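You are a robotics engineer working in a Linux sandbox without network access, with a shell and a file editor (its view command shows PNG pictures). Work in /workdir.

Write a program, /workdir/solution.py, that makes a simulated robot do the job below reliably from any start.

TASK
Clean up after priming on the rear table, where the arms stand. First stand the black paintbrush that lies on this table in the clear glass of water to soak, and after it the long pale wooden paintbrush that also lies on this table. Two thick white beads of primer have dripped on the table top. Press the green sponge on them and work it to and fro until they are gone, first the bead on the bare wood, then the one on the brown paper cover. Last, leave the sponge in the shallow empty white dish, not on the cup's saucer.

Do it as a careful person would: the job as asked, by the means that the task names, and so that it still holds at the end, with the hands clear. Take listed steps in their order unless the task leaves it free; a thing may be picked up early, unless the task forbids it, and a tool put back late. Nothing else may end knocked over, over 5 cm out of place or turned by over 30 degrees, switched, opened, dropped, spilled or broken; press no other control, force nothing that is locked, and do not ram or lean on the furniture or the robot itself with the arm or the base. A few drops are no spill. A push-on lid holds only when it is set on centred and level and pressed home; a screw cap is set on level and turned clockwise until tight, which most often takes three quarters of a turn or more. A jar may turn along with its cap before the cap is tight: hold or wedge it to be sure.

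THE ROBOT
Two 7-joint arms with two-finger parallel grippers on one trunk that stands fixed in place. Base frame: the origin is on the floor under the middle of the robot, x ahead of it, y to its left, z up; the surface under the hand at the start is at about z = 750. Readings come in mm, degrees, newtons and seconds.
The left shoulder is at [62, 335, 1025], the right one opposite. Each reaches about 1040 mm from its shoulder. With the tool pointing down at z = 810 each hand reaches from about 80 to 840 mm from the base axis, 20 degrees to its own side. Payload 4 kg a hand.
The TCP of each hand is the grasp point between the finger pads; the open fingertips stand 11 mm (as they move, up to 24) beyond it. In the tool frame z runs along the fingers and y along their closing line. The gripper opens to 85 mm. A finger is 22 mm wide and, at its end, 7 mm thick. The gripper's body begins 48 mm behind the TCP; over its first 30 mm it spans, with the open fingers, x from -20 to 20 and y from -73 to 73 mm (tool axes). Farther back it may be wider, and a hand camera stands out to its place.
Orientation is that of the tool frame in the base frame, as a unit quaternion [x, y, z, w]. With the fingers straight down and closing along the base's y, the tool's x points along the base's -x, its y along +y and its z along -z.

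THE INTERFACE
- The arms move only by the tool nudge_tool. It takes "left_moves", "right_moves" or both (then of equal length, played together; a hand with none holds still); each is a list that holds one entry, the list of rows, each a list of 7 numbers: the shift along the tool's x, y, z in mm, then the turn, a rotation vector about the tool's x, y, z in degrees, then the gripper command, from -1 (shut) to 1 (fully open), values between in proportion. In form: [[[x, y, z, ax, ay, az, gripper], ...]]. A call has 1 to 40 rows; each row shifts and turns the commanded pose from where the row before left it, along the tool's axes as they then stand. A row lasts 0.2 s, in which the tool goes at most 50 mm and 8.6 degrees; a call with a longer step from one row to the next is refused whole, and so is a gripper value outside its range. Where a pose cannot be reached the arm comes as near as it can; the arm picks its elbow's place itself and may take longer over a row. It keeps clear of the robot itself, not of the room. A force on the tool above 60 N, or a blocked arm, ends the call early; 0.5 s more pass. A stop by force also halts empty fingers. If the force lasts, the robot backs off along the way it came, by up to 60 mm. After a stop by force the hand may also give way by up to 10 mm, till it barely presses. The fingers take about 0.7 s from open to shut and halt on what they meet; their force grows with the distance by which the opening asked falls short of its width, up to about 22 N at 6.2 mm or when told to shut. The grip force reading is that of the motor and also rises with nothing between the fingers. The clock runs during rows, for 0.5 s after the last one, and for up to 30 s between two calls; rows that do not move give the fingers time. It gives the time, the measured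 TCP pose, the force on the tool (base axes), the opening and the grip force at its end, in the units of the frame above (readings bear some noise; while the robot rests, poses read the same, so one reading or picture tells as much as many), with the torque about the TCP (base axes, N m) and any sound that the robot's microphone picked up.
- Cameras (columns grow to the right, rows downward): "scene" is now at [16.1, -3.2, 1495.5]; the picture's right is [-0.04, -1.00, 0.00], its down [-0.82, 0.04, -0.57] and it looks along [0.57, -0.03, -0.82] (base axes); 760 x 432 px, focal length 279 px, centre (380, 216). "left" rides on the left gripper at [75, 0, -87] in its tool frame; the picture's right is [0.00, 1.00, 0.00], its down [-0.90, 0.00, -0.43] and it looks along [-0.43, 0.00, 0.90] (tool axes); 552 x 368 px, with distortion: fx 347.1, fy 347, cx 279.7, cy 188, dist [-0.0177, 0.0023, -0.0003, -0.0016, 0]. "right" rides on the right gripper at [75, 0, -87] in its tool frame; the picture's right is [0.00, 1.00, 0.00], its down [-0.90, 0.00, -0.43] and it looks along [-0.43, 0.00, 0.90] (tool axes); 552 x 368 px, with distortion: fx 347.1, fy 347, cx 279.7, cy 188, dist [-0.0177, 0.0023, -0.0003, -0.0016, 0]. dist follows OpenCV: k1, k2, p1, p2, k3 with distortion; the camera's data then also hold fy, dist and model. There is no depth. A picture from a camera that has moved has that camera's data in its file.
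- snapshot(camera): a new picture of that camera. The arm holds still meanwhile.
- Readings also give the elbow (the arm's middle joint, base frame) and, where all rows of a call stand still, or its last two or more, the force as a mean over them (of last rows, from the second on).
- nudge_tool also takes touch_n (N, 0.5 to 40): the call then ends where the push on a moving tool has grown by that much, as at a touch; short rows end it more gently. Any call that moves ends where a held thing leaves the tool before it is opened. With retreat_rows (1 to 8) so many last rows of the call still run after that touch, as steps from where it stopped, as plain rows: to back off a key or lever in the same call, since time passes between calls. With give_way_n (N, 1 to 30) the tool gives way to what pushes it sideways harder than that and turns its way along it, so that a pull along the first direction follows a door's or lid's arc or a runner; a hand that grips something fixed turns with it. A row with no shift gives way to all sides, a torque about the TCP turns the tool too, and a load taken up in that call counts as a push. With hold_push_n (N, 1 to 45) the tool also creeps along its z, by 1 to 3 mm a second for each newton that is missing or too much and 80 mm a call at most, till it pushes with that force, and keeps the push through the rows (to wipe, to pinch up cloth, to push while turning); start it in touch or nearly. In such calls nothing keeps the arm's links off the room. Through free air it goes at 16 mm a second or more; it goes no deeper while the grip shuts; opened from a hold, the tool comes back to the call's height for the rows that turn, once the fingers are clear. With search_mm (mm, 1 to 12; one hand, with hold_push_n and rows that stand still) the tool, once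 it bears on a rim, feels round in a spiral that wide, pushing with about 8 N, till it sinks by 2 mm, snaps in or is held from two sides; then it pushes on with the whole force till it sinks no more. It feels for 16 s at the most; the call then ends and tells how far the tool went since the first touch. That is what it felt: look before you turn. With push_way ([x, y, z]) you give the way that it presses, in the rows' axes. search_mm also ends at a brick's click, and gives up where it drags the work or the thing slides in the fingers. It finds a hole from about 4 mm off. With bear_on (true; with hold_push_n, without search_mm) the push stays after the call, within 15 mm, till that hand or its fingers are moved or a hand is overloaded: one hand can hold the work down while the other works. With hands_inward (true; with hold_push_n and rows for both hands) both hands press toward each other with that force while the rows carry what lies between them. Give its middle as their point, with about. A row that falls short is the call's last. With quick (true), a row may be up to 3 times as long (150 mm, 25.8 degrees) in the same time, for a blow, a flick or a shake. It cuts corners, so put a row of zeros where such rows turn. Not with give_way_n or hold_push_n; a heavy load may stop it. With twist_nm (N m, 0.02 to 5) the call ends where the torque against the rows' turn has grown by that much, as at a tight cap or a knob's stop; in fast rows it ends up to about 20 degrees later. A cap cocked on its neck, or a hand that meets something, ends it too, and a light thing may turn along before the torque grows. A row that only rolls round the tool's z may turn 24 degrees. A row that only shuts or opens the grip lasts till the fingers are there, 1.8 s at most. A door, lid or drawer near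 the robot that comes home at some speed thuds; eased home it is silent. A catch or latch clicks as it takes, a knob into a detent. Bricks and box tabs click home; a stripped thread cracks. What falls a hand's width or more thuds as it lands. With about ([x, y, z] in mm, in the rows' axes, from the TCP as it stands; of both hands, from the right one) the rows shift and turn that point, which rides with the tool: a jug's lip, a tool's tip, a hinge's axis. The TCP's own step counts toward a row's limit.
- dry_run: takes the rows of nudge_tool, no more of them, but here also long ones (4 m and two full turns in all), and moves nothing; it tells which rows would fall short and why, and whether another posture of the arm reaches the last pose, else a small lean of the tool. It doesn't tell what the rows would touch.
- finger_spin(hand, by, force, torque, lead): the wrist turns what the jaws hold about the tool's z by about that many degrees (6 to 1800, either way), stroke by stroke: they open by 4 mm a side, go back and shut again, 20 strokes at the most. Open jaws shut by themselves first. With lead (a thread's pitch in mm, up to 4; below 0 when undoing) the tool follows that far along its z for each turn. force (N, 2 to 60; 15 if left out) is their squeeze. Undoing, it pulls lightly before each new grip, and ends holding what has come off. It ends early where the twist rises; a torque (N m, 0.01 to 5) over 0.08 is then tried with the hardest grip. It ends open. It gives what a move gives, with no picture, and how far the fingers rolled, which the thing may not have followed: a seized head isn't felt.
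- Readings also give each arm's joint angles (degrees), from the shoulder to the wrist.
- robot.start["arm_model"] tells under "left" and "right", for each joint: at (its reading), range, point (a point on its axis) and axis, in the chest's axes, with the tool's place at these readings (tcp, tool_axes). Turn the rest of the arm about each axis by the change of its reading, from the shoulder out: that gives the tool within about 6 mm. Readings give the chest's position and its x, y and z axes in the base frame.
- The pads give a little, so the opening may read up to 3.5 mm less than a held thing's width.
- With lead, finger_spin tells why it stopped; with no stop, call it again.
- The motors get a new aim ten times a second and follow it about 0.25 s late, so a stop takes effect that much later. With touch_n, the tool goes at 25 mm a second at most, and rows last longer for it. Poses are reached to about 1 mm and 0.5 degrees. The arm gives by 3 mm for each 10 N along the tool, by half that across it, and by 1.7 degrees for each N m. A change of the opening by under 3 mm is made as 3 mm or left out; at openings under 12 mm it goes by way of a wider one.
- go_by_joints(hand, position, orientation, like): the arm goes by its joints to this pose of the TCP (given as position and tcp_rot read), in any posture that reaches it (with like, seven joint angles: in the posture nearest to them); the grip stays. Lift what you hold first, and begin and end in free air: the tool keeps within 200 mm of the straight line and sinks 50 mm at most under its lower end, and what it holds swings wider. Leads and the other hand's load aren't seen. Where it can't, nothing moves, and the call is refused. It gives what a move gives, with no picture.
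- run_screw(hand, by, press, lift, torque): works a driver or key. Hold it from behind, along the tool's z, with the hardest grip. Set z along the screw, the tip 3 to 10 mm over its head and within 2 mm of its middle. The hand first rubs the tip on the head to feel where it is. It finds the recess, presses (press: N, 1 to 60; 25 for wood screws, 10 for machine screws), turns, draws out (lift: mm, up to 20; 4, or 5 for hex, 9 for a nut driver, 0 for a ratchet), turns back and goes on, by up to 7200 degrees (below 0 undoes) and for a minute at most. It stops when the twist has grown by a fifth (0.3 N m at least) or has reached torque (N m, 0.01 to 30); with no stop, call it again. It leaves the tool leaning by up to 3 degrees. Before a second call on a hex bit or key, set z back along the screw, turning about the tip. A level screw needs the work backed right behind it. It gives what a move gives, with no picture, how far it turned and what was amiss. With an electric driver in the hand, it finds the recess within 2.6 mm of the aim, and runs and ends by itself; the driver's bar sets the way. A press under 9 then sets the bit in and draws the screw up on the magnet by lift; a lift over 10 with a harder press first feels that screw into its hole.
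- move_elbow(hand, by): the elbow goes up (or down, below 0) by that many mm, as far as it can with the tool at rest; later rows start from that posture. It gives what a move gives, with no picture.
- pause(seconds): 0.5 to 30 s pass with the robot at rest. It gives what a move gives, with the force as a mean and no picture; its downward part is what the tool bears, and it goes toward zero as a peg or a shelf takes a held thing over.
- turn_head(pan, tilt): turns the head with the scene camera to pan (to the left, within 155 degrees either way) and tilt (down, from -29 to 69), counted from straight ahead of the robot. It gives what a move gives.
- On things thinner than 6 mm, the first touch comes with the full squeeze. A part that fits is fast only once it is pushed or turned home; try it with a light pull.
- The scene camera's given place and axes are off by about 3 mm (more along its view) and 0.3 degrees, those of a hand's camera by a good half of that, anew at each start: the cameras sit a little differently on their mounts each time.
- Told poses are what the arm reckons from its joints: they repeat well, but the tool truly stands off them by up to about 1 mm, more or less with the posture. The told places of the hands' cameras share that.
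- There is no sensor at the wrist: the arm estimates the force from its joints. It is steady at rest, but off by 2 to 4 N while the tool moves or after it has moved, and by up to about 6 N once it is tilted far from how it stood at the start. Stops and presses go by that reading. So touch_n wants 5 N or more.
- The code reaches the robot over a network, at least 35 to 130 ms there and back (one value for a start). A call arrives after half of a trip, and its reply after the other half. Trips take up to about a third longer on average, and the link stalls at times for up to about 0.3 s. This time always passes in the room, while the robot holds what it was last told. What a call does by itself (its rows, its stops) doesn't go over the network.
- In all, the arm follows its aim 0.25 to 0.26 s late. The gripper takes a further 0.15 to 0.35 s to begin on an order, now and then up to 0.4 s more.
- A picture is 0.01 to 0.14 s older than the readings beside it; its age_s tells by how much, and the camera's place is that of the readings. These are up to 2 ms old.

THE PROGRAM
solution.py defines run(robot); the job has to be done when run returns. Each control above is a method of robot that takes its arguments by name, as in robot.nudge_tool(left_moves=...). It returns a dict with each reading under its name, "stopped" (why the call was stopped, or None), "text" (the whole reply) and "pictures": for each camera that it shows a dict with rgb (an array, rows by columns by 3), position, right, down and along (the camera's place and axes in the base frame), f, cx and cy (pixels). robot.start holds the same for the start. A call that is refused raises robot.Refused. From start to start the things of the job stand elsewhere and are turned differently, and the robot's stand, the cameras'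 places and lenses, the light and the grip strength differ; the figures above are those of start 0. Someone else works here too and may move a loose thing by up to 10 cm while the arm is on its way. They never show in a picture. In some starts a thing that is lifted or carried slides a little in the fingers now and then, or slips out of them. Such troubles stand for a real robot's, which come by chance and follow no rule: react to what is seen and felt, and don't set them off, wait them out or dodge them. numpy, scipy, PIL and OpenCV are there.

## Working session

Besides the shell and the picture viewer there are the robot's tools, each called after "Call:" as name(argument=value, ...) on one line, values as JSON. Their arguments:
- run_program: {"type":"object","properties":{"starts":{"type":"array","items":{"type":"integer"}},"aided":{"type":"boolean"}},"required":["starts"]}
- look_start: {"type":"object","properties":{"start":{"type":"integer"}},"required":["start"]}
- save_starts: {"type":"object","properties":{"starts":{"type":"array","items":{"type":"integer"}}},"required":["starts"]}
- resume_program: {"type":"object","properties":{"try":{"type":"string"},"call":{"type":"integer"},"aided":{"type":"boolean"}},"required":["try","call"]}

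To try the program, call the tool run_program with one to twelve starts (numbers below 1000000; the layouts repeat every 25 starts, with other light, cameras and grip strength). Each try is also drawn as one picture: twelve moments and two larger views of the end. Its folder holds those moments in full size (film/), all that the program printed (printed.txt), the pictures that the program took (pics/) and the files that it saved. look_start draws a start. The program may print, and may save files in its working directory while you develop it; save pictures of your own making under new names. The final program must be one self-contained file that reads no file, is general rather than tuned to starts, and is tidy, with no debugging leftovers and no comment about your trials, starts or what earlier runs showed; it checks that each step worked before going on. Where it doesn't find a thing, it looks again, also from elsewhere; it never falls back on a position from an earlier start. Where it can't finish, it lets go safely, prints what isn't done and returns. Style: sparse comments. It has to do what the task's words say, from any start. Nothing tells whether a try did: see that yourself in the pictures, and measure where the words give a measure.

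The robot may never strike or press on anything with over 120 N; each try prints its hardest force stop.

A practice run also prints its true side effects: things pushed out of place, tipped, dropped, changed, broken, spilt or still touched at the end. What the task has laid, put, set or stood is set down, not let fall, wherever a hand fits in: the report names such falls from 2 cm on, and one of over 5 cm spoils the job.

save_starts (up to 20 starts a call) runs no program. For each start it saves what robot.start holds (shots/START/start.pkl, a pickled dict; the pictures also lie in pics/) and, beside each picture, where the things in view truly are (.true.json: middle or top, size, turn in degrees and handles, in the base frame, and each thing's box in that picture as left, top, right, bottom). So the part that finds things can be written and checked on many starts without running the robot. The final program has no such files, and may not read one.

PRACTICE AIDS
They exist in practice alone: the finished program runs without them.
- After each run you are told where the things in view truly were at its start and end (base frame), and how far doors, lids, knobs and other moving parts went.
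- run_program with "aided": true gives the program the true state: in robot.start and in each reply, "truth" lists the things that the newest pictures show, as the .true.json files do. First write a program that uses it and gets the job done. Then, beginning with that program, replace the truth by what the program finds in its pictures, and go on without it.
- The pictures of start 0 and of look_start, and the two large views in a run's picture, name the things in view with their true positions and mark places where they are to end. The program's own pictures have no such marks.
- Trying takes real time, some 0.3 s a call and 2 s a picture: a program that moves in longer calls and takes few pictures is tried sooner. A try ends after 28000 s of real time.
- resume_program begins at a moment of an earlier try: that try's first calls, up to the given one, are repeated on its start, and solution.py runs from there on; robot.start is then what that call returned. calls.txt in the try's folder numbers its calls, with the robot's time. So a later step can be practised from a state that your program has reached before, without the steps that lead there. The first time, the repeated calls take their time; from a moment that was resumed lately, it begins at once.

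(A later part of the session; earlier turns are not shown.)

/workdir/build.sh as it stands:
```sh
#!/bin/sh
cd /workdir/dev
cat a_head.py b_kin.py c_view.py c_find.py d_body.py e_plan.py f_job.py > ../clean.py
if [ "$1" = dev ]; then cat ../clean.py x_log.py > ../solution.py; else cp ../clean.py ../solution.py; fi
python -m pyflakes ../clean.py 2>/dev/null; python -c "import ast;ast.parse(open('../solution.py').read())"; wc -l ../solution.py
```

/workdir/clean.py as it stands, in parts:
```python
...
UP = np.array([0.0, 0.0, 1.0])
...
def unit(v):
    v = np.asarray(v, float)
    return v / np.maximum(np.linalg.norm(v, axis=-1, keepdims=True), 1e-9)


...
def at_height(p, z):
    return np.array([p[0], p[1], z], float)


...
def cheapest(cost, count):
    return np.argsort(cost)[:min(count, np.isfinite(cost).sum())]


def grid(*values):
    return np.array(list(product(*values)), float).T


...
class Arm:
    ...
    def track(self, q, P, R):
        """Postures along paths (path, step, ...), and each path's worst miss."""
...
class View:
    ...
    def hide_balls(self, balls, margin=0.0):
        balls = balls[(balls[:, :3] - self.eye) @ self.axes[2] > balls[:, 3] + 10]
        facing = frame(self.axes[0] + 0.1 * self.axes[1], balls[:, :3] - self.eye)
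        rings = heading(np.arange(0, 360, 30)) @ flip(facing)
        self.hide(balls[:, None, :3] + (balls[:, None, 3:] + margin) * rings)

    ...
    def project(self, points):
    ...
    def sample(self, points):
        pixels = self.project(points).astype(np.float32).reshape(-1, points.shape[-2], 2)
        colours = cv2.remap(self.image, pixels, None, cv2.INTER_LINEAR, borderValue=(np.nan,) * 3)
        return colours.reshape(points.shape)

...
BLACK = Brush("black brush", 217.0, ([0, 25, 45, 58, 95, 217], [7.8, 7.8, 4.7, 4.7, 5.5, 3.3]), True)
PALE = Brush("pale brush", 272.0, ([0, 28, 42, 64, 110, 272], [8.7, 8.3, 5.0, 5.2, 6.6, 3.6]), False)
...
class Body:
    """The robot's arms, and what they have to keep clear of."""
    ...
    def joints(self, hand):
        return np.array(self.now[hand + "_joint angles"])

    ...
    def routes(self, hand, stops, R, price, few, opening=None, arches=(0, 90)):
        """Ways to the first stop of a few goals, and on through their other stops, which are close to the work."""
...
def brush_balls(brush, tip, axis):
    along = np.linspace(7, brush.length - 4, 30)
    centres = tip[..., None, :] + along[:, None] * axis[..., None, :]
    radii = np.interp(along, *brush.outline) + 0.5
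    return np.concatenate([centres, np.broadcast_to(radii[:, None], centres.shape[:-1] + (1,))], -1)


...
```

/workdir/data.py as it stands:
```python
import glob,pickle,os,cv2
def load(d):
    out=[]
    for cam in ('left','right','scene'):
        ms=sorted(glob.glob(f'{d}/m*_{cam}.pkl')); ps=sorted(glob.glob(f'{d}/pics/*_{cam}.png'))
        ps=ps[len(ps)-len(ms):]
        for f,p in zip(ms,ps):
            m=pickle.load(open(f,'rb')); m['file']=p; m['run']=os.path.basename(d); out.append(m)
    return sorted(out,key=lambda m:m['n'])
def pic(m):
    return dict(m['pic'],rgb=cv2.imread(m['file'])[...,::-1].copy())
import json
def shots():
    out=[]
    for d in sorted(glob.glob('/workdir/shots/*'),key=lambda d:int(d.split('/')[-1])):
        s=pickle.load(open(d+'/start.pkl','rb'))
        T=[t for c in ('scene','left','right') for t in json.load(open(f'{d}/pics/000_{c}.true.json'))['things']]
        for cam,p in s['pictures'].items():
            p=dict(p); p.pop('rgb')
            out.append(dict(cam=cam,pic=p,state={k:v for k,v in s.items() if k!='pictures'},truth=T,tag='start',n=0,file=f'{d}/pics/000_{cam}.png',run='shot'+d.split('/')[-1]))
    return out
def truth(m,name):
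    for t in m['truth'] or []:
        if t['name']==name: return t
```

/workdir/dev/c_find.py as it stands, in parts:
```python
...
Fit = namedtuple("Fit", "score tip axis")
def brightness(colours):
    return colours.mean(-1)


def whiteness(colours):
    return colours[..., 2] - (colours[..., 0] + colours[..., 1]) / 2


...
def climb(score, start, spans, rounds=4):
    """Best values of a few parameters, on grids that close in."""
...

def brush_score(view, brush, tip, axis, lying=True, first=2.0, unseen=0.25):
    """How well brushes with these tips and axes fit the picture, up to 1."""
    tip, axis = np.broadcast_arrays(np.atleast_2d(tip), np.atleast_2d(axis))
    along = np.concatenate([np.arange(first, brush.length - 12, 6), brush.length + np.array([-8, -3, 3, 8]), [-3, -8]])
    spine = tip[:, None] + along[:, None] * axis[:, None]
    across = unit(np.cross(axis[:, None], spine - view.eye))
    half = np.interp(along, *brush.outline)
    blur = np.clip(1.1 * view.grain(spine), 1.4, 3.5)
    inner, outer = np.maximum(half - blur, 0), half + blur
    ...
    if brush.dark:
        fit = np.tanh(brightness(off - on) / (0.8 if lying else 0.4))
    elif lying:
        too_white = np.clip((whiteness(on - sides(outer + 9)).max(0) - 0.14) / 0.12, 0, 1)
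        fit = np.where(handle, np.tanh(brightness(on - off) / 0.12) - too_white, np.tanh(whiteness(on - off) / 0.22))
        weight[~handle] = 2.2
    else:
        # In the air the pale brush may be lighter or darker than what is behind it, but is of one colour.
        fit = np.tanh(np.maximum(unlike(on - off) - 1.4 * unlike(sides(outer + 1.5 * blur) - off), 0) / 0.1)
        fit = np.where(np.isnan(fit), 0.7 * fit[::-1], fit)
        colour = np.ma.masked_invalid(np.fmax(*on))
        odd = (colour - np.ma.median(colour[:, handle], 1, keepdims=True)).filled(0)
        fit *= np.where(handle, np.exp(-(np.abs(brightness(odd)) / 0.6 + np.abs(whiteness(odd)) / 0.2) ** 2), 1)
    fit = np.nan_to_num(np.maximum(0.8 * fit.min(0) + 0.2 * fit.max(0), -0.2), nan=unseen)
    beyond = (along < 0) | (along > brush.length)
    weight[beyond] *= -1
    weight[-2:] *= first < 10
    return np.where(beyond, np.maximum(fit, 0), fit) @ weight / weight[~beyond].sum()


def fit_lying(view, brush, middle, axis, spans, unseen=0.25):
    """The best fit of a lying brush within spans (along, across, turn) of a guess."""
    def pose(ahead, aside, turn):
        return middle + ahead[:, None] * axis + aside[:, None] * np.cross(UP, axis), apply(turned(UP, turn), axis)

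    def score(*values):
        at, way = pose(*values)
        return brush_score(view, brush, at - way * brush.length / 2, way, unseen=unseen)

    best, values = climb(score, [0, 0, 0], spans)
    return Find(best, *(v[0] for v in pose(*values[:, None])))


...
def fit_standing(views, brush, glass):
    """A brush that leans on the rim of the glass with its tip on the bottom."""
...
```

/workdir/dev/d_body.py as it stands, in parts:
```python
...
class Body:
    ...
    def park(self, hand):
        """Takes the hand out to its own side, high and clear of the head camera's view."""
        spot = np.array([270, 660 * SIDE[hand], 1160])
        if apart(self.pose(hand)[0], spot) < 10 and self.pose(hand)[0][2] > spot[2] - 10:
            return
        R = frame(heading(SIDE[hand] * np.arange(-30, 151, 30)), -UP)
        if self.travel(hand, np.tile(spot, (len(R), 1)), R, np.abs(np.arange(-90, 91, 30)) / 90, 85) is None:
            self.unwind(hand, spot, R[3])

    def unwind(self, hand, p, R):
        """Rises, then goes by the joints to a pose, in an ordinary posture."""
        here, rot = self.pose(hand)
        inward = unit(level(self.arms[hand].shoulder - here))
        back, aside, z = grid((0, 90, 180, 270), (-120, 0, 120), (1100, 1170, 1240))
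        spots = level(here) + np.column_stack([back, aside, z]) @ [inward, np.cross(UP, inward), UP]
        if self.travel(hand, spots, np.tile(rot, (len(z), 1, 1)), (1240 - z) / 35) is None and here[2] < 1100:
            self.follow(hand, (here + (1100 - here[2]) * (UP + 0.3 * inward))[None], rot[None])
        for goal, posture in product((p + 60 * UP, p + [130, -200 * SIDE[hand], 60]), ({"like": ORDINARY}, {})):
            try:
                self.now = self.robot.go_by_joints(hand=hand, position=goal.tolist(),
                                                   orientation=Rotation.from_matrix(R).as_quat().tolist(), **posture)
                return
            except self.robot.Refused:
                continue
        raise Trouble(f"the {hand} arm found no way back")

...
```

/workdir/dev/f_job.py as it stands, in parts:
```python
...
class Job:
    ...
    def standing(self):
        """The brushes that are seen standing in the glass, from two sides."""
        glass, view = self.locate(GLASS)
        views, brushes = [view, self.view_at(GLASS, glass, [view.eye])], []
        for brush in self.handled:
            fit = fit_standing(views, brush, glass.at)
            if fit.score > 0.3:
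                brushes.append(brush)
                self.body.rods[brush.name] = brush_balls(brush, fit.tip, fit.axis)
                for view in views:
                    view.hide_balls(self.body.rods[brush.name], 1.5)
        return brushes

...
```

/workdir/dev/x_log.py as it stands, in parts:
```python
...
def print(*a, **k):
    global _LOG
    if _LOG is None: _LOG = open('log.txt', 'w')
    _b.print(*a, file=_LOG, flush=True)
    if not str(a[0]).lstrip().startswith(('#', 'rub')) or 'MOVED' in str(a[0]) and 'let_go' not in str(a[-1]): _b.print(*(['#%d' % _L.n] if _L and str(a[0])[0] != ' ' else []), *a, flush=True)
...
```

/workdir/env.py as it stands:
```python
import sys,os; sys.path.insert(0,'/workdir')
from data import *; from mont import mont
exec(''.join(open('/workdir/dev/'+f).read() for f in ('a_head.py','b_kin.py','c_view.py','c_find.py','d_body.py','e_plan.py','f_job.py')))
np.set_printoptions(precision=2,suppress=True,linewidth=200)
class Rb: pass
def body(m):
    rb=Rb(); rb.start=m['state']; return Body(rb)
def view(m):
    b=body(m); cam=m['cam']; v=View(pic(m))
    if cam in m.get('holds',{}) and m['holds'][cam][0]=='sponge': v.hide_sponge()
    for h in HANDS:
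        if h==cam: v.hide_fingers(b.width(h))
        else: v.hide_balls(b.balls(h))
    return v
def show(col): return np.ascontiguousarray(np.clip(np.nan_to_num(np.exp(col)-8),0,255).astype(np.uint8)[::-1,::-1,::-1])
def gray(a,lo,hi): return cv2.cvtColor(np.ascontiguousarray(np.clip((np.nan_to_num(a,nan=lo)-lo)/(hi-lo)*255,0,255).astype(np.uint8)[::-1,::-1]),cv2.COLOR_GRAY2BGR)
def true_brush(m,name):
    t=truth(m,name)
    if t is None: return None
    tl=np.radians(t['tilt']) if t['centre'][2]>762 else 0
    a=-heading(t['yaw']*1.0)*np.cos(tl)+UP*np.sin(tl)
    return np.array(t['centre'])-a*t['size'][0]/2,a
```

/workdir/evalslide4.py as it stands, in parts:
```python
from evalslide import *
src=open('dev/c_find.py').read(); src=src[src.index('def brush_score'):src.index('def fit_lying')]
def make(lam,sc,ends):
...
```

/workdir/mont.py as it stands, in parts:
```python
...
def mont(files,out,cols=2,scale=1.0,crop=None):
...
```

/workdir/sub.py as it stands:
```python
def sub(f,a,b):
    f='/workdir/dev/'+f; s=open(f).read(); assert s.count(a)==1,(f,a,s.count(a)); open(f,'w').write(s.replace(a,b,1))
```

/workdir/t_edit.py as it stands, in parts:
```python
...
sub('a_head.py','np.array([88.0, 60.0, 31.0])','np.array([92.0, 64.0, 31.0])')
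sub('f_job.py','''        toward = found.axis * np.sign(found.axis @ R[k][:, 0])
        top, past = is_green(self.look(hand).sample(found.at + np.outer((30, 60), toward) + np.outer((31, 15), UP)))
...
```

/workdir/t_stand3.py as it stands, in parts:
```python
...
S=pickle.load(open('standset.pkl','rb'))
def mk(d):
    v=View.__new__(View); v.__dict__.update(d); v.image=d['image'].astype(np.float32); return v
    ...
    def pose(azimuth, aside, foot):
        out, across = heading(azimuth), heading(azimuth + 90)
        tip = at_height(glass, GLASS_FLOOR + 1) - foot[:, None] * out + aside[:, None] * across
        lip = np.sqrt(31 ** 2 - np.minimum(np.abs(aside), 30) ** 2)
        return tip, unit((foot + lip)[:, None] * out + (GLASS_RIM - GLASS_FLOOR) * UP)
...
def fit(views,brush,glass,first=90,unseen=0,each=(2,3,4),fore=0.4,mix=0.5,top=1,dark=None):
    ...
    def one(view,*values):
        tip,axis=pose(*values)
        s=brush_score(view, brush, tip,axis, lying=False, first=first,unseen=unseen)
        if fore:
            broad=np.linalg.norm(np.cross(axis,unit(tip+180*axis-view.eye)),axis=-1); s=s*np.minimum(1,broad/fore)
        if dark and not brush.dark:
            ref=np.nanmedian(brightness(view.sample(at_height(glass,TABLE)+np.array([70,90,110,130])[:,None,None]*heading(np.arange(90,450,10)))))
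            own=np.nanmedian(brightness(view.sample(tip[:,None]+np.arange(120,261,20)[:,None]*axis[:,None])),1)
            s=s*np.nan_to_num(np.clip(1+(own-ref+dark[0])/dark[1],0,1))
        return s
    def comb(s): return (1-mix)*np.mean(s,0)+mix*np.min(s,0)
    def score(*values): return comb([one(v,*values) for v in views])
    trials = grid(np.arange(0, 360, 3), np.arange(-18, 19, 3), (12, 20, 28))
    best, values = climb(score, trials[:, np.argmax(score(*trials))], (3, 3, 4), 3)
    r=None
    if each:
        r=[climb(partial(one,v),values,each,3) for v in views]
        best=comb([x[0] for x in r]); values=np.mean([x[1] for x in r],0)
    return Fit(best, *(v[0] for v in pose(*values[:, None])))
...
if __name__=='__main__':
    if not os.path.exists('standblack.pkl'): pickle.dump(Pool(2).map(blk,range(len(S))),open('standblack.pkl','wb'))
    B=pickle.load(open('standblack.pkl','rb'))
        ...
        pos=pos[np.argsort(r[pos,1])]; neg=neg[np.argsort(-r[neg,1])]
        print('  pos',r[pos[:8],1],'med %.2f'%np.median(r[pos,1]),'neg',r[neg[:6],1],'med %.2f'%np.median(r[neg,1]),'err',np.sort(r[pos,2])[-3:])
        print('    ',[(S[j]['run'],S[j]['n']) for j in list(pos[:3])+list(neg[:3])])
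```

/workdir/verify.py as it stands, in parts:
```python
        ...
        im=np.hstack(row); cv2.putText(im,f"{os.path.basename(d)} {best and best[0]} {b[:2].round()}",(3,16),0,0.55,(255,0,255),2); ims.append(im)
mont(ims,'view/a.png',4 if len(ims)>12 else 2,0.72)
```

```bash
cd /workdir && cat > t_stand2.py <<'E'
import sys; sys.argv=['x','[]']
from t_stand3 import *
B=pickle.load(open('standblack.pkl','rb'))
want=[('013_start18', 208), ('013_start18', 131), ('013_start18', 73),('009_start30', 49)]
ims=[]
for s,b in zip(S,B):
    if (s['run'],s['n']) in want:
        vs=[mk(d) for d in s['views']]
        for v in vs: v.hide_balls(brush_balls(BLACK,b[1],b[2]),1.5)
        p=fit(vs,PALE,s['glass']); print(b,s['tr']['black'],p)
        for v in vs:
            im=np.ascontiguousarray(np.clip(np.nan_to_num(np.exp(v.image)-8,nan=0),0,255).astype(np.uint8)[...,::-1]); im[np.isnan(v.image[...,0])]=(0,120,0)
            for q in v.project(p.tip+np.outer(np.arange(90,273,20),p.axis)): cv2.circle(im,tuple(int(x) for x in q),1,(255,0,0),-1)
            c=v.project(at_height(s['glass'],900)[None])[0].astype(int); x=np.clip(c[0]-90,0,312); y=np.clip(c[1]-70,0,188)
            im=im[y:y+180,x:x+240].copy(); cv2.putText(im,f"{s['run']} {s['n']} {p.score:.2f}",(3,16),0,0.45,(0,255,255),1); ims.append(im)
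mont(ims,'view/a.png',4,1.6)
E
python t_stand2.py
```

```text
(np.float64(0.9321772632273762), array([446.03, 391.44, 760.  ]), array([-0.16,  0.55,  0.82])) {'name': 'flat paintbrush', 'centre': [430.0, 450.0, 849.0], 'size': [217.0, 16.0, 11.0], 'yaw': -73.0, 'tilt': 53, 'foot_top_z': [759.0, 939.0]} Fit(score=np.float64(0.24386665125794318), tip=array([438.  , 412.16, 760.  ]), axis=array([-0.14,  0.37,  0.92]))
(np.float64(0.975888195913285), array([681.1 , 312.52, 760.  ]), array([-0.02, -0.62,  0.79])) {'name': 'flat paintbrush', 'centre': [678.0, 246.0, 850.0], 'size': [217.0, 16.0, 11.0], 'yaw': 87.0, 'tilt': 53, 'foot_top_z': [759.0, 940.0]} Fit(score=np.float64(0.2900771470777991), tip=array([681.7 , 307.85, 760.  ]), axis=array([-0.19, -0.54,  0.82]))
(np.float64(0.9726235162128102), array([681.59, 311.6 , 760.  ]), array([-0.02, -0.61,  0.79])) {'name': 'flat paintbrush', 'centre': [678.0, 246.0, 850.0], 'size': [217.0, 16.0, 11.0], 'yaw': 87.0, 'tilt': 53, 'foot_top_z': [759.0, 940.0]} Fit(score=np.float64(0.2908808154902691), tip=array([680.79, 310.38, 760.  ]), axis=array([-0.18, -0.55,  0.81]))
(np.float64(0.9725155305456031), array([681.14, 313.81, 760.  ]), array([-0.02, -0.62,  0.78])) {'name': 'flat paintbrush', 'centre': [678.0, 246.0, 850.0], 'size': [217.0, 16.0, 11.0], 'yaw': 87.0, 'tilt': 53, 'foot_top_z': [759.0, 940.0]} Fit(score=np.float64(0.3078611970671655), tip=array([684.89, 313.95, 760.  ]), axis=array([-0.2 , -0.58,  0.79]))
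```

View /workdir/view/a.png

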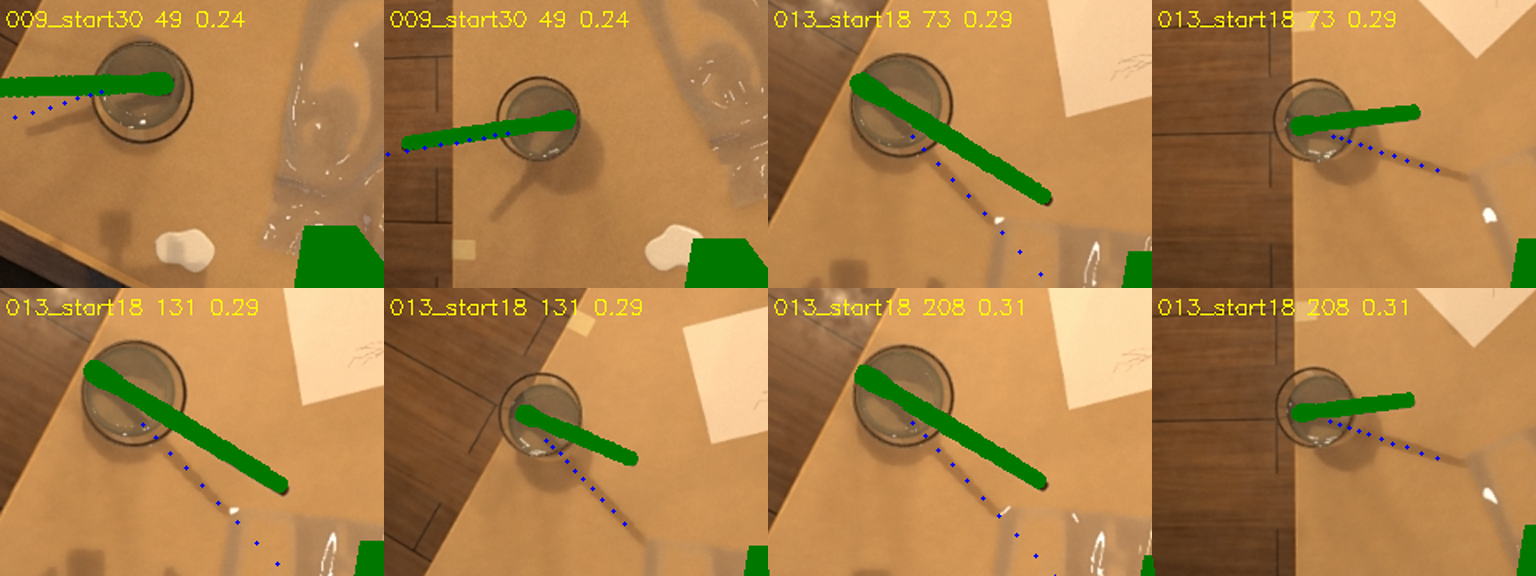

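```bash
cd /workdir && cat > t_stand4.py <<'E'
import sys; K_=sys.argv[1]; sys.argv=['x',K_]
import t_stand3, env
from t_stand3 import *
src=open('dev/c_find.py').read()
a=src.index('def brush_score'); b=src.index('def fit_lying'); base=src[a:b]
def variant(mode):
    s=base
    old="        fit = np.where(np.isnan(fit), 0.7 * fit[::-1], fit)\n"
    if mode=='shade':
        s=s.replace(old,old+"        lit = np.fmax(np.fmax(*brightness(on)), brightness(view.sample(spine))) - np.fmin(*brightness(off))\n        fit *= np.clip(1 + (lit + np.abs(whiteness(on - off)).min(0)) / 0.08, 0, 1)\n")
    if mode=='shade2':
        s=s.replace(old,old+"        lit = np.fmax(*brightness(on)) - np.fmin(*brightness(off)) + 2*np.fmax(*np.maximum(whiteness(off - on)-0.03,0))\n        fit *= np.clip(1 + lit / 0.08, 0, 1)\n")
    if mode=='shade3':
        s=s.replace(old,old+"        lit = np.fmax(*(brightness(on - off) + whiteness(off - on)))\n        fit *= np.clip(0.7 + lit / 0.06, 0, 1)\n")
    if mode=='shade4':
        s=s.replace(old,old+"        lit = np.fmax(*(brightness(on - off) + 2*whiteness(off - on)))\n        fit *= np.clip(0.7 + lit / 0.06, 0, 1)\n").replace(', 0) / 0.1)',', 0) / 0.06)')
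    g=dict(vars(env)); exec(s,g); return g['brush_score']
VAR={m:variant(m) for m in (None,'shade','shade2','shade3','shade4')}
_fit=t_stand3.fit
def fit2(*a,mode=None,**k):
    t_stand3.brush_score=VAR[mode]; return _fit(*a,**k)
t_stand3.fit=fit2
t_stand3.B=pickle.load(open('standblack.pkl','rb'))
R=np.array(Pool(2).map(t_stand3.run_i,range(len(S))),float)
for i,k in enumerate(K):
    r=R[:,i]; print(k)
    pos=np.flatnonzero(r[:,0]>0); neg=np.flatnonzero(r[:,0]==0)
    pos=pos[np.argsort(r[pos,1])]; neg=neg[np.argsort(-r[neg,1])]
    print('  pos',r[pos[:8],1],'med %.2f'%np.median(r[pos,1]),'neg',r[neg[:6],1],'med %.2f'%np.median(r[neg,1]),'err',np.sort(r[pos,2])[-3:])
    print('    ',[(S[j]['run'],S[j]['n']) for j in list(pos[:3])+list(neg[:3])])
E
export OMP_NUM_THREADS=1 OPENBLAS_NUM_THREADS=1; time python t_stand4.py "[dict(mode=m) for m in ('shade','shade2','shade3','shade4')]"
```

```text
{'mode': 'shade'}
  pos [0.09 0.12 0.12 0.14 0.14 0.15 0.17 0.17] med 0.39 neg [0.21 0.2  0.2  0.19 0.19 0.19] med 0.13 err [42.96 50.88 52.31]
     [('011_start56', 171), ('011_start64', 154), ('010_start50', 155), ('013_start18', 208), ('013_start18', 73), ('008_start14', 51)]
{'mode': 'shade2'}
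  pos [0.19 0.28 0.29 0.31 0.32 0.34 0.35 0.37] med 0.52 neg [0.24 0.23 0.23 0.21 0.21 0.2 ] med 0.14 err [10.16 10.51 12.  ]
     [('008_start11', 101), ('011_start63', 91), ('011_start63', 184), ('013_start18', 131), ('008_start14', 51), ('009_start30', 49)]
{'mode': 'shade3'}
  pos [0.16 0.16 0.19 0.23 0.24 0.24 0.24 0.25] med 0.48 neg [0.2  0.19 0.19 0.19 0.18 0.17] med 0.11 err [ 12.31 100.88 101.93]
     [('008_start9', 83), ('008_start9', 159), ('008_start11', 101), ('008_start14', 51), ('013_start18', 73), ('011_start59', 56)]
{'mode': 'shade4'}
  pos [0.25 0.31 0.32 0.33 0.36 0.36 0.37 0.37] med 0.59 neg [0.24 0.23 0.22 0.22 0.21 0.2 ] med 0.15 err [ 9.   11.86 12.42]
     [('011_start64', 154), ('010_start54', 170), ('010_start54', 357), ('011_start57', 54), ('013_start18', 73), ('013_start18', 208)]
real	1m59.075s
user	3m10.350s
sys	0m44.235s
```

```bash
cd /workdir && ls runs/013_start20/*.pk; cat > t_route.py <<'E'
from env import *
import warnings; warnings.simplefilter('ignore')
def restore(f):
    k=pickle.load(open(f,'rb')); rb=Rb(); rb.start=dict(k['now'],arm_model=k['arm_model']); b=Body(rb)
    for n in ('opening','load','claimed','posts','rods','whim'): setattr(b,n,k[n])
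    return b,k['args']
if __name__=='__main__':
    b,(hand,stops,R,price,opening)=restore(sys.argv[1])
    arm=b.arms[hand]; print(arm.low,arm.high); print(b.pose(hand),b.joints(hand))
    few=cheapest(price,30)
    r=b.routes(hand,stops,R,price,few,opening)
    p,rot=b.pose(hand)
    P,RR=r.P,r.R
    Q,miss=arm.track(b.joints(hand),P,RR)
    print('miss',np.sort(miss)[:20])
    for i in np.argsort(miss)[:3]:
        print(Q[i,::3].round())
E
python t_route.py runs/013_start20/route188.pk; grep -h "go_by_joints" runs/01[13]*/log.txt | wc -l
python - <<'E'
import sys; sys.path.insert(0,'/workdir')
from data import *
import numpy as np
for m in load('/workdir/runs/013_start20'):
    if m['n']<200: print(m['n'],m['cam'],m['tag'][:28],np.round(m['state']['right_joint angles']).astype(int).tolist())
E
```

```text
runs/013_start20/route188.pk
[-175. -126. -175.    2. -175. -117. -175.] [175. 126. 175. 145. 175. 117. 175.]
(array([ 721.1, -214.9, 1032.1]), array([[ 0.5 , -0.73,  0.46],
       [-0.87, -0.46,  0.2 ],
       [ 0.07, -0.5 , -0.86]])) [154.2 -40.6 123.5  76.   37.3  50.3 -90.1]
miss [219.35 219.66 223.34 223.34 232.8  233.11 233.23 233.28 237.03 237.03 237.27 237.51 245.57 245.78 252.48 252.57 257.14 257.3  258.36 258.46]
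[[ 156.  -39.  124.   79.   36.   50.  -93.]
 [ 161.  -35.  125.   88.   33.   50. -103.]
 [ 168.  -34.  124.   94.   33.   50. -114.]
 [ 172.  -37.  121.   97.   35.   51. -128.]
 [ 172.  -45.  112.   99.   43.   55. -147.]
 [ 172.  -53.  107.  101.   50.   56. -164.]
 [ 172.  -63.  112.  107.   67.   48. -172.]
 [ 172.  -65.  110.  106.   67.   51. -172.]]
[[ 156.  -38.  123.   76.   34.   54.  -91.]
 [ 160.  -32.  122.   79.   29.   61.  -99.]
 [ 166.  -30.  120.   83.   27.   64. -109.]
 [ 172.  -32.  117.   88.   28.   64. -122.]
 [ 172.  -40.  110.   94.   36.   62. -142.]
 [ 172.  -52.  108.  101.   49.   55. -164.]
 [ 172.  -63.  112.  107.   66.   48. -172.]
 [ 172.  -65.  110.  106.   67.   51. -172.]]
[[154. -41. 119.  79.  41.  52. -74.]
 [155. -43. 109.  88.  49.  57. -24.]
 [161. -47. 102.  94.  54.  62.  27.]
 [170. -51.  99.  97.  56.  64.  81.]
 [172. -55.  98.  99.  57.  65. 135.]
 [172. -67.  89. 101.  66.  72. 172.]
 [172. -77.  96. 106.  79.  66. 172.]
 [172. -78.  96. 105.  79.  66. 172.]]
1
0 left start [46, 9, 70, 82, -9, 94, -156]
0 right start [46, 9, 70, 82, -9, 94, -156]
0 scene start [46, 9, 70, 82, -9, 94, -156]
6 scene survey [-15, 15, 59, 75, -13, 98, 12]
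9 left confirm:bead find_both_beads [-15, 15, 59, 75, -13, 98, 12]
14 right confirm:bead find_both_beads [29, 50, 43, 57, -27, 79, -54]
19 left confirm:glass soak:black [-14, 14, 60, 76, -12, 97, 12]
24 right confirm:black soak:black [27, 53, 36, 44, -31, 73, -33]
27 right pick:black soak:black [21, 66, 25, 30, -26, 75, 12]
34 left check_pinch:black pick:black [20, 76, 24, 25, -26, 70, 10]
42 left watch:black stand:black [28, 68, -26, 43, -53, 42, 93]
44 left stand:black soak:black [23, 76, -32, 51, -58, 36, 111]
53 left confirm:glass standing [-36, 11, 28, 74, -5, 96, 3]
56 left standing soak:black [-36, 11, 28, 74, -5, 96, 3]
61 right confirm:pale soak:pale [-25, 59, 8, 41, -32, 51, 5]
65 scene survey soak:pale [-38, 11, 27, 74, -5, 96, 4]
68 left confirm:pale soak:pale [-38, 11, 27, 74, -5, 96, 4]
73 right confirm:pale soak:pale [-13, 62, 4, 30, 2, 59, 47]
77 scene survey soak:pale [-38, 11, 27, 75, -5, 95, 4]
80 left survey soak:pale [-38, 11, 27, 75, -5, 95, 4]
83 left survey soak:pale [-38, 11, 27, 75, -5, 95, 4]
86 left survey soak:pale [-38, 11, 27, 75, -5, 95, 4]
89 left survey soak:pale [-38, 11, 27, 75, -5, 95, 4]
94 right survey soak:pale [21, 16, -27, 75, 13, 92, -107]
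97 right survey soak:pale [-11, 8, -10, 84, 11, 89, -58]
100 right survey soak:pale [-10, 40, -9, 35, 9, 96, -55]
103 right survey soak:pale [25, 38, -8, 41, 17, 91, -90]
108 right confirm:pale soak:pale [-2, 23, -4, 92, 0, 55, -32]
111 right pick:pale soak:pale [13, 38, 12, 86, -9, 57, -89]
118 left check_pinch:pale pick:pale [12, 47, 11, 91, -11, 44, -86]
127 left watch:pale stand:pale [68, 65, 4, 41, 73, 74, 60]
129 left stand:pale soak:pale [69, 75, 3, 38, 74, 74, 52]
138 left confirm:glass standing [68, -22, 101, 76, 22, 99, -23]
141 left standing soak:pale [68, -22, 101, 76, 22, 99, -23]
146 scene survey [68, -22, 101, 76, 22, 99, -23]
149 left confirm:glass standing [68, -22, 101, 76, 22, 99, -23]
152 left standing soak:pale [68, -22, 101, 76, 22, 99, -23]
156 scene survey sponge_hand [68, -22, 101, 76, 22, 99, -23]
159 right confirm:sponge sponge_hand [129, -24, 118, 111, 32, 60, -86]
162 right sponge_hand wipe [134, -51, 112, 98, 41, 79, -40]
165 right sponge_hand wipe [138, -59, 120, 102, 49, 69, -44]
168 right sponge_hand wipe [134, -52, 112, 98, 41, 79, -40]
178 right primer_left wipe [162, -43, 137, 63, 12, 91, -137]
188 right primer_left wipe [154, -41, 124, 76, 37, 50, -90]
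190 right still_holds recover [154, -40, 124, 76, 37, 50, -90]
```

```bash
cd /workdir && python - <<'E'
import sys,glob; sys.path.insert(0,'/workdir')
from data import *
import numpy as np
for d in sorted(glob.glob('runs/009*')+glob.glob('runs/01[13]*')):
    M=load(d); s=[m for m in M if m['tag'].startswith('survey sponge')][:1]
    w=[m for m in M if m['tag'].startswith(('primer','put_away','confirm:dish'))]
    q=np.array([m['state']['right_joint angles'] for m in w]).round().astype(int)
    print(d[5:],np.round(M[3]['state']['right_joint angles'][:3]).astype(int),np.round(s[0]['state']['right_joint angles']).astype(int),np.round(s[0]['state']['left_joint angles'][:3]).astype(int),q[:,:3].min(0),q[:,:3].max(0))
E
grep -c go_by_joints runs/012*/calls.txt
```

```text
009_start25 [-79  13 -29] [-104   32  -90   71   34  106  -36] [-29  12  37] [ -52   44 -126] [ 34  61 -72]
009_start26 [-71  12 -18] [-96  18 -56  72  15  97 -17] [-50  10  10] [-38  -3 -40] [ 40  53 -19]
009_start27 [-43  11  19] [-75  12 -22  73   4  95  -7] [-16  14  58] [ -52   57 -106] [ 45  66 -82]
009_start28 [ 80 -14 128] [ 86 -13 135  75   9  96  -9] [ 69 -33  84] [ 21 -51  36] [116  39 116]
009_start29 [-73  12 -20] [ 70 -31  88  75  32 104 -34] [-8 18 73] [-5 24 44] [81 58 64]
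009_start30 [-57  11   1] [-51  11   9  74  -2  95  -1] [ 70 -22 102] [-3  0 -1] [72 50 24]
009_start31 [ 79 -15 124] [-17  13  55  75 -11  97  10] [-28  12  39] [ 30 -37  33] [ 95  44 108]
009_start32 [-42  11  21] [-83  13 -34  73   8  96 -10] [-37  10  26] [ -99   40 -129] [ 40  73 -78]
009_start33 [-56  11   3] [-61  11  -4  74   1  96  -3] [-10  16  68] [-12  -2 -20] [59 45  4]
009_start34 [-19  13  53] [-20  13  50  75 -10  96   9] [ 74 -18 114] [-16  17  32] [80 54 51]
009_start35 [-68  11 -13] [-88  14 -41  73   9  96 -11] [-21  12  48] [-149  -67 -133] [-104  -18  -90]
009_start36 [-83  13 -34] [-105   31  -89   72   32  104  -34] [ 69 -23 100] [-141  -40 -131] [-80  50 -75]
011_start51 [-82  13 -33] [-105   31  -88   72   33  105   -4] [-101   20  -65] [ -79   44 -102] [ 18  64 -71]
011_start53 [ 75 -16 118] [ 69 -27  92  75  28 103 -30] [-9 17 70] [ -1 -46  -8] [111  35 114]
011_start55 [-44  11  17] [-61  11  -4  73   1  96  -4] [-56  11   2] [-10   0 -11] [69 51 14]
011_start56 [ 77 -15 122] [-18  14  54  75 -11  97  10] [-11  16  65] [ 32 -62  36] [106  51  84]
011_start57 [-72  12 -19] [-87  15 -41  72  10  97 -12] [-38  11  25] [ -98   41 -129] [ 40  73 -79]
011_start58 [-67  11 -12] [-86  14 -40  72   9  97 -11] [-31  11  35] [-140  -62 -139] [-107    4  -88]
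011_start59 [ 80 -14 126] [ 70 -34  83  75  35 106 -37] [-7 18 74] [-12  19  52] [100  60  73]
011_start60 [-41  11  22] [-105   34  -92   72   35  106  -37] [-14  14  60] [-154  -59 -141] [ -72  -15 -112]
011_start61 [ 75 -16 118] [ 72 -19 110  75  18  98 -19] [ 68 -30  88] [ 50 -59  28] [92 60 93]
011_start62 [-66  11 -10] [-34  11  31  75  -5  96   4] [-13  15  62] [-2 -2 -7] [64 42 35]
011_start63 [-51  10  10] [ -9  17  70  76 -16  98  16] [-30  11  35] [-47  24 -45] [ 35  55 -20]
011_start64 [-86  14 -39] [ 69 -27  93  75  28 102 -29] [-14  15  61] [ 3 17 24] [95 53 66]
013_start17 [-56  10   2] [ 68 -26  94  76  26 101 -27] [-45  10  16] [-4 37 -8] [54 57 82]
013_start18 [ 78 -15 123] [ -6  19  76  75 -19  99  18] [-16  13  56] [ 26 -55  59] [106  61 105]
013_start20 [-15  15  59] [ 68 -22 101  76  22  99 -23] [ 95 -11 149] [ 63 -48  20] [162  26 137]
runs/012_start15/calls.txt:0
runs/012_start16/calls.txt:1
runs/012_start17/calls.txt:1
runs/012_start18/calls.txt:0
runs/012_start19/calls.txt:0
runs/012_start20/calls.txt:0
runs/012_start21/calls.txt:0
runs/012_start22/calls.txt:0
runs/012_start23/calls.txt:0
runs/012_start24/calls.txt:1
```

```bash
cd /workdir && python - <<'E'
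from sub import sub
sub('d_body.py','''            self.unwind(hand, spot, R[3])

    def unwind(self, hand, p, R):
        """Rises, then goes by the joints to a pose, in an ordinary posture."""
        here, rot''','''            self.rise(hand)
        elif abs(self.joints(hand)[2]) < 60:
            return
        self.unwind(hand, spot, R[3])

    def rise(self, hand):
        here, rot''')
sub('d_body.py','''(UP + 0.3 * inward))[None], rot[None])
        for goal''','''(UP + 0.3 * inward))[None], rot[None])

    def unwind(self, hand, p, R):
        """Goes by the joints to about this pose, in an ordinary posture."""
        for goal''')
sub('d_body.py','''"""Takes the hand out to its own side, high and clear of the head camera's view."""''','''"""Takes the hand out to its own side, high and clear of the head camera's view, and untwists the arm."""''')
sub('c_find.py','''    def score(*values):
        return np.mean([brush_score(view, brush, *pose(*values), lying=False, first=90) for view in views], 0)

    trials = grid(np.arange(0, 360, 3), np.arange(-18, 19, 3), (12, 20, 28))
    best, values = climb(score, trials[:, np.argmax(score(*trials))], (3, 3, 4), 3)
    return Fit(best, *(v[0] for v in pose(*values[:, None])))
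''','''    def score(view, *values):
        tip, axis = pose(*values)
        broadside = np.linalg.norm(np.cross(axis, unit(tip + 180 * axis - view.eye)), axis=-1)
        return brush_score(view, brush, tip, axis, lying=False, first=90, unseen=0) * np.minimum(broadside / 0.4, 1)

    def agreed(scores):
        return (np.mean(scores, 0) + np.min(scores, 0)) / 2

    trials = grid(np.arange(0, 360, 3), np.arange(-18, 19, 3), (12, 20, 28))
    rough = trials[:, np.argmax(agreed([score(view, *trials) for view in views]))]
    scores, values = zip(*(climb(partial(score, view), rough, (3, 4, 5), 3) for view in views))
    return Fit(agreed(scores), *(v[0] for v in pose(*np.mean(values, 0)[:, None])))
''')
sub('f_job.py','''            if fit.score > 0.3:
''','''            # A shadow can pass for a faint brush, so one that was not let go in the glass has to show clearly.
            if fit.score > (0.24 if brush.name in self.body.rods else 0.45):
''')
E
cat > t_stand5.py <<'E'
import sys; sys.argv=['x','[]']
from t_stand3 import *
def one(i):
    s=S[i]; vs=[mk(d) for d in s['views']]
    b=fit_standing(vs,BLACK,s['glass']); tb=s['tr']['black']; binn=tb is not None and tb['centre'][2]>800
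    if b.score>0.3:
        for v in vs: v.hide_balls(brush_balls(BLACK,b.tip,b.axis),1.5)
    p=fit_standing(vs,PALE,s['glass']); tp=s['tr']['pale']; inn=tp is not None and tp['centre'][2]>800
    return binn,b.score,inn,p.score,np.linalg.norm(p.tip+136*p.axis-tp['centre']) if inn else 0
r=np.array(Pool(2).map(one,range(len(S))),float)
print('black',np.sort(r[r[:,0]>0,1])[:4],np.sort(r[r[:,0]==0,1])[-3:]); print('pale',np.sort(r[r[:,2]>0,3])[:10],np.sort(r[r[:,2]==0,3])[-8:],np.sort(r[:,4])[-3:])
E
export OMP_NUM_THREADS=1 OPENBLAS_NUM_THREADS=1; python t_stand5.py; sed -n '/def park/,/def aim/p' dev/d_body.py
```

```text
black [0.59 0.68 0.7  0.7 ] [0.03 0.05 0.06]
pale [0.3  0.31 0.34 0.35 0.37 0.37 0.37 0.39 0.39 0.39] [0.23 0.23 0.25 0.26 0.26 0.29 0.29 0.3 ] [11.51 12.36 14.2 ]
    def park(self, hand):
        """Takes the hand out to its own side, high and clear of the head camera's view, and untwists the arm."""
        spot = np.array([270, 660 * SIDE[hand], 1160])
        if apart(self.pose(hand)[0], spot) < 10 and self.pose(hand)[0][2] > spot[2] - 10:
            return
        R = frame(heading(SIDE[hand] * np.arange(-30, 151, 30)), -UP)
        if self.travel(hand, np.tile(spot, (len(R), 1)), R, np.abs(np.arange(-90, 91, 30)) / 90, 85) is None:
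            self.rise(hand)
        elif abs(self.joints(hand)[2]) < 60:
            return
        self.unwind(hand, spot, R[3])

    def rise(self, hand):
        here, rot = self.pose(hand)
        inward = unit(level(self.arms[hand].shoulder - here))
        back, aside, z = grid((0, 90, 180, 270), (-120, 0, 120), (1100, 1170, 1240))
        spots = level(here) + np.column_stack([back, aside, z]) @ [inward, np.cross(UP, inward), UP]
        if self.travel(hand, spots, np.tile(rot, (len(z), 1, 1)), (1240 - z) / 35) is None and here[2] < 1100:
            self.follow(hand, (here + (1100 - here[2]) * (UP + 0.3 * inward))[None], rot[None])

    def unwind(self, hand, p, R):
        """Goes by the joints to about this pose, in an ordinary posture."""
        for goal, posture in product((p + 60 * UP, p + [130, -200 * SIDE[hand], 60]), ({"like": ORDINARY}, {})):
            try:
                self.now = self.robot.go_by_joints(hand=hand, position=goal.tolist(),
                                                   orientation=Rotation.from_matrix(R).as_quat().tolist(), **posture)
                return
            except self.robot.Refused:
                continue
        raise Trouble(f"the {hand} arm found no way back")

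    def aim(self, hand, points, distance, slants, avoid=(), facing=None):
```

```bash
cd /workdir && ./build.sh dev; awk 'length>120' clean.py
```

```text
1583 ../solution.py
```

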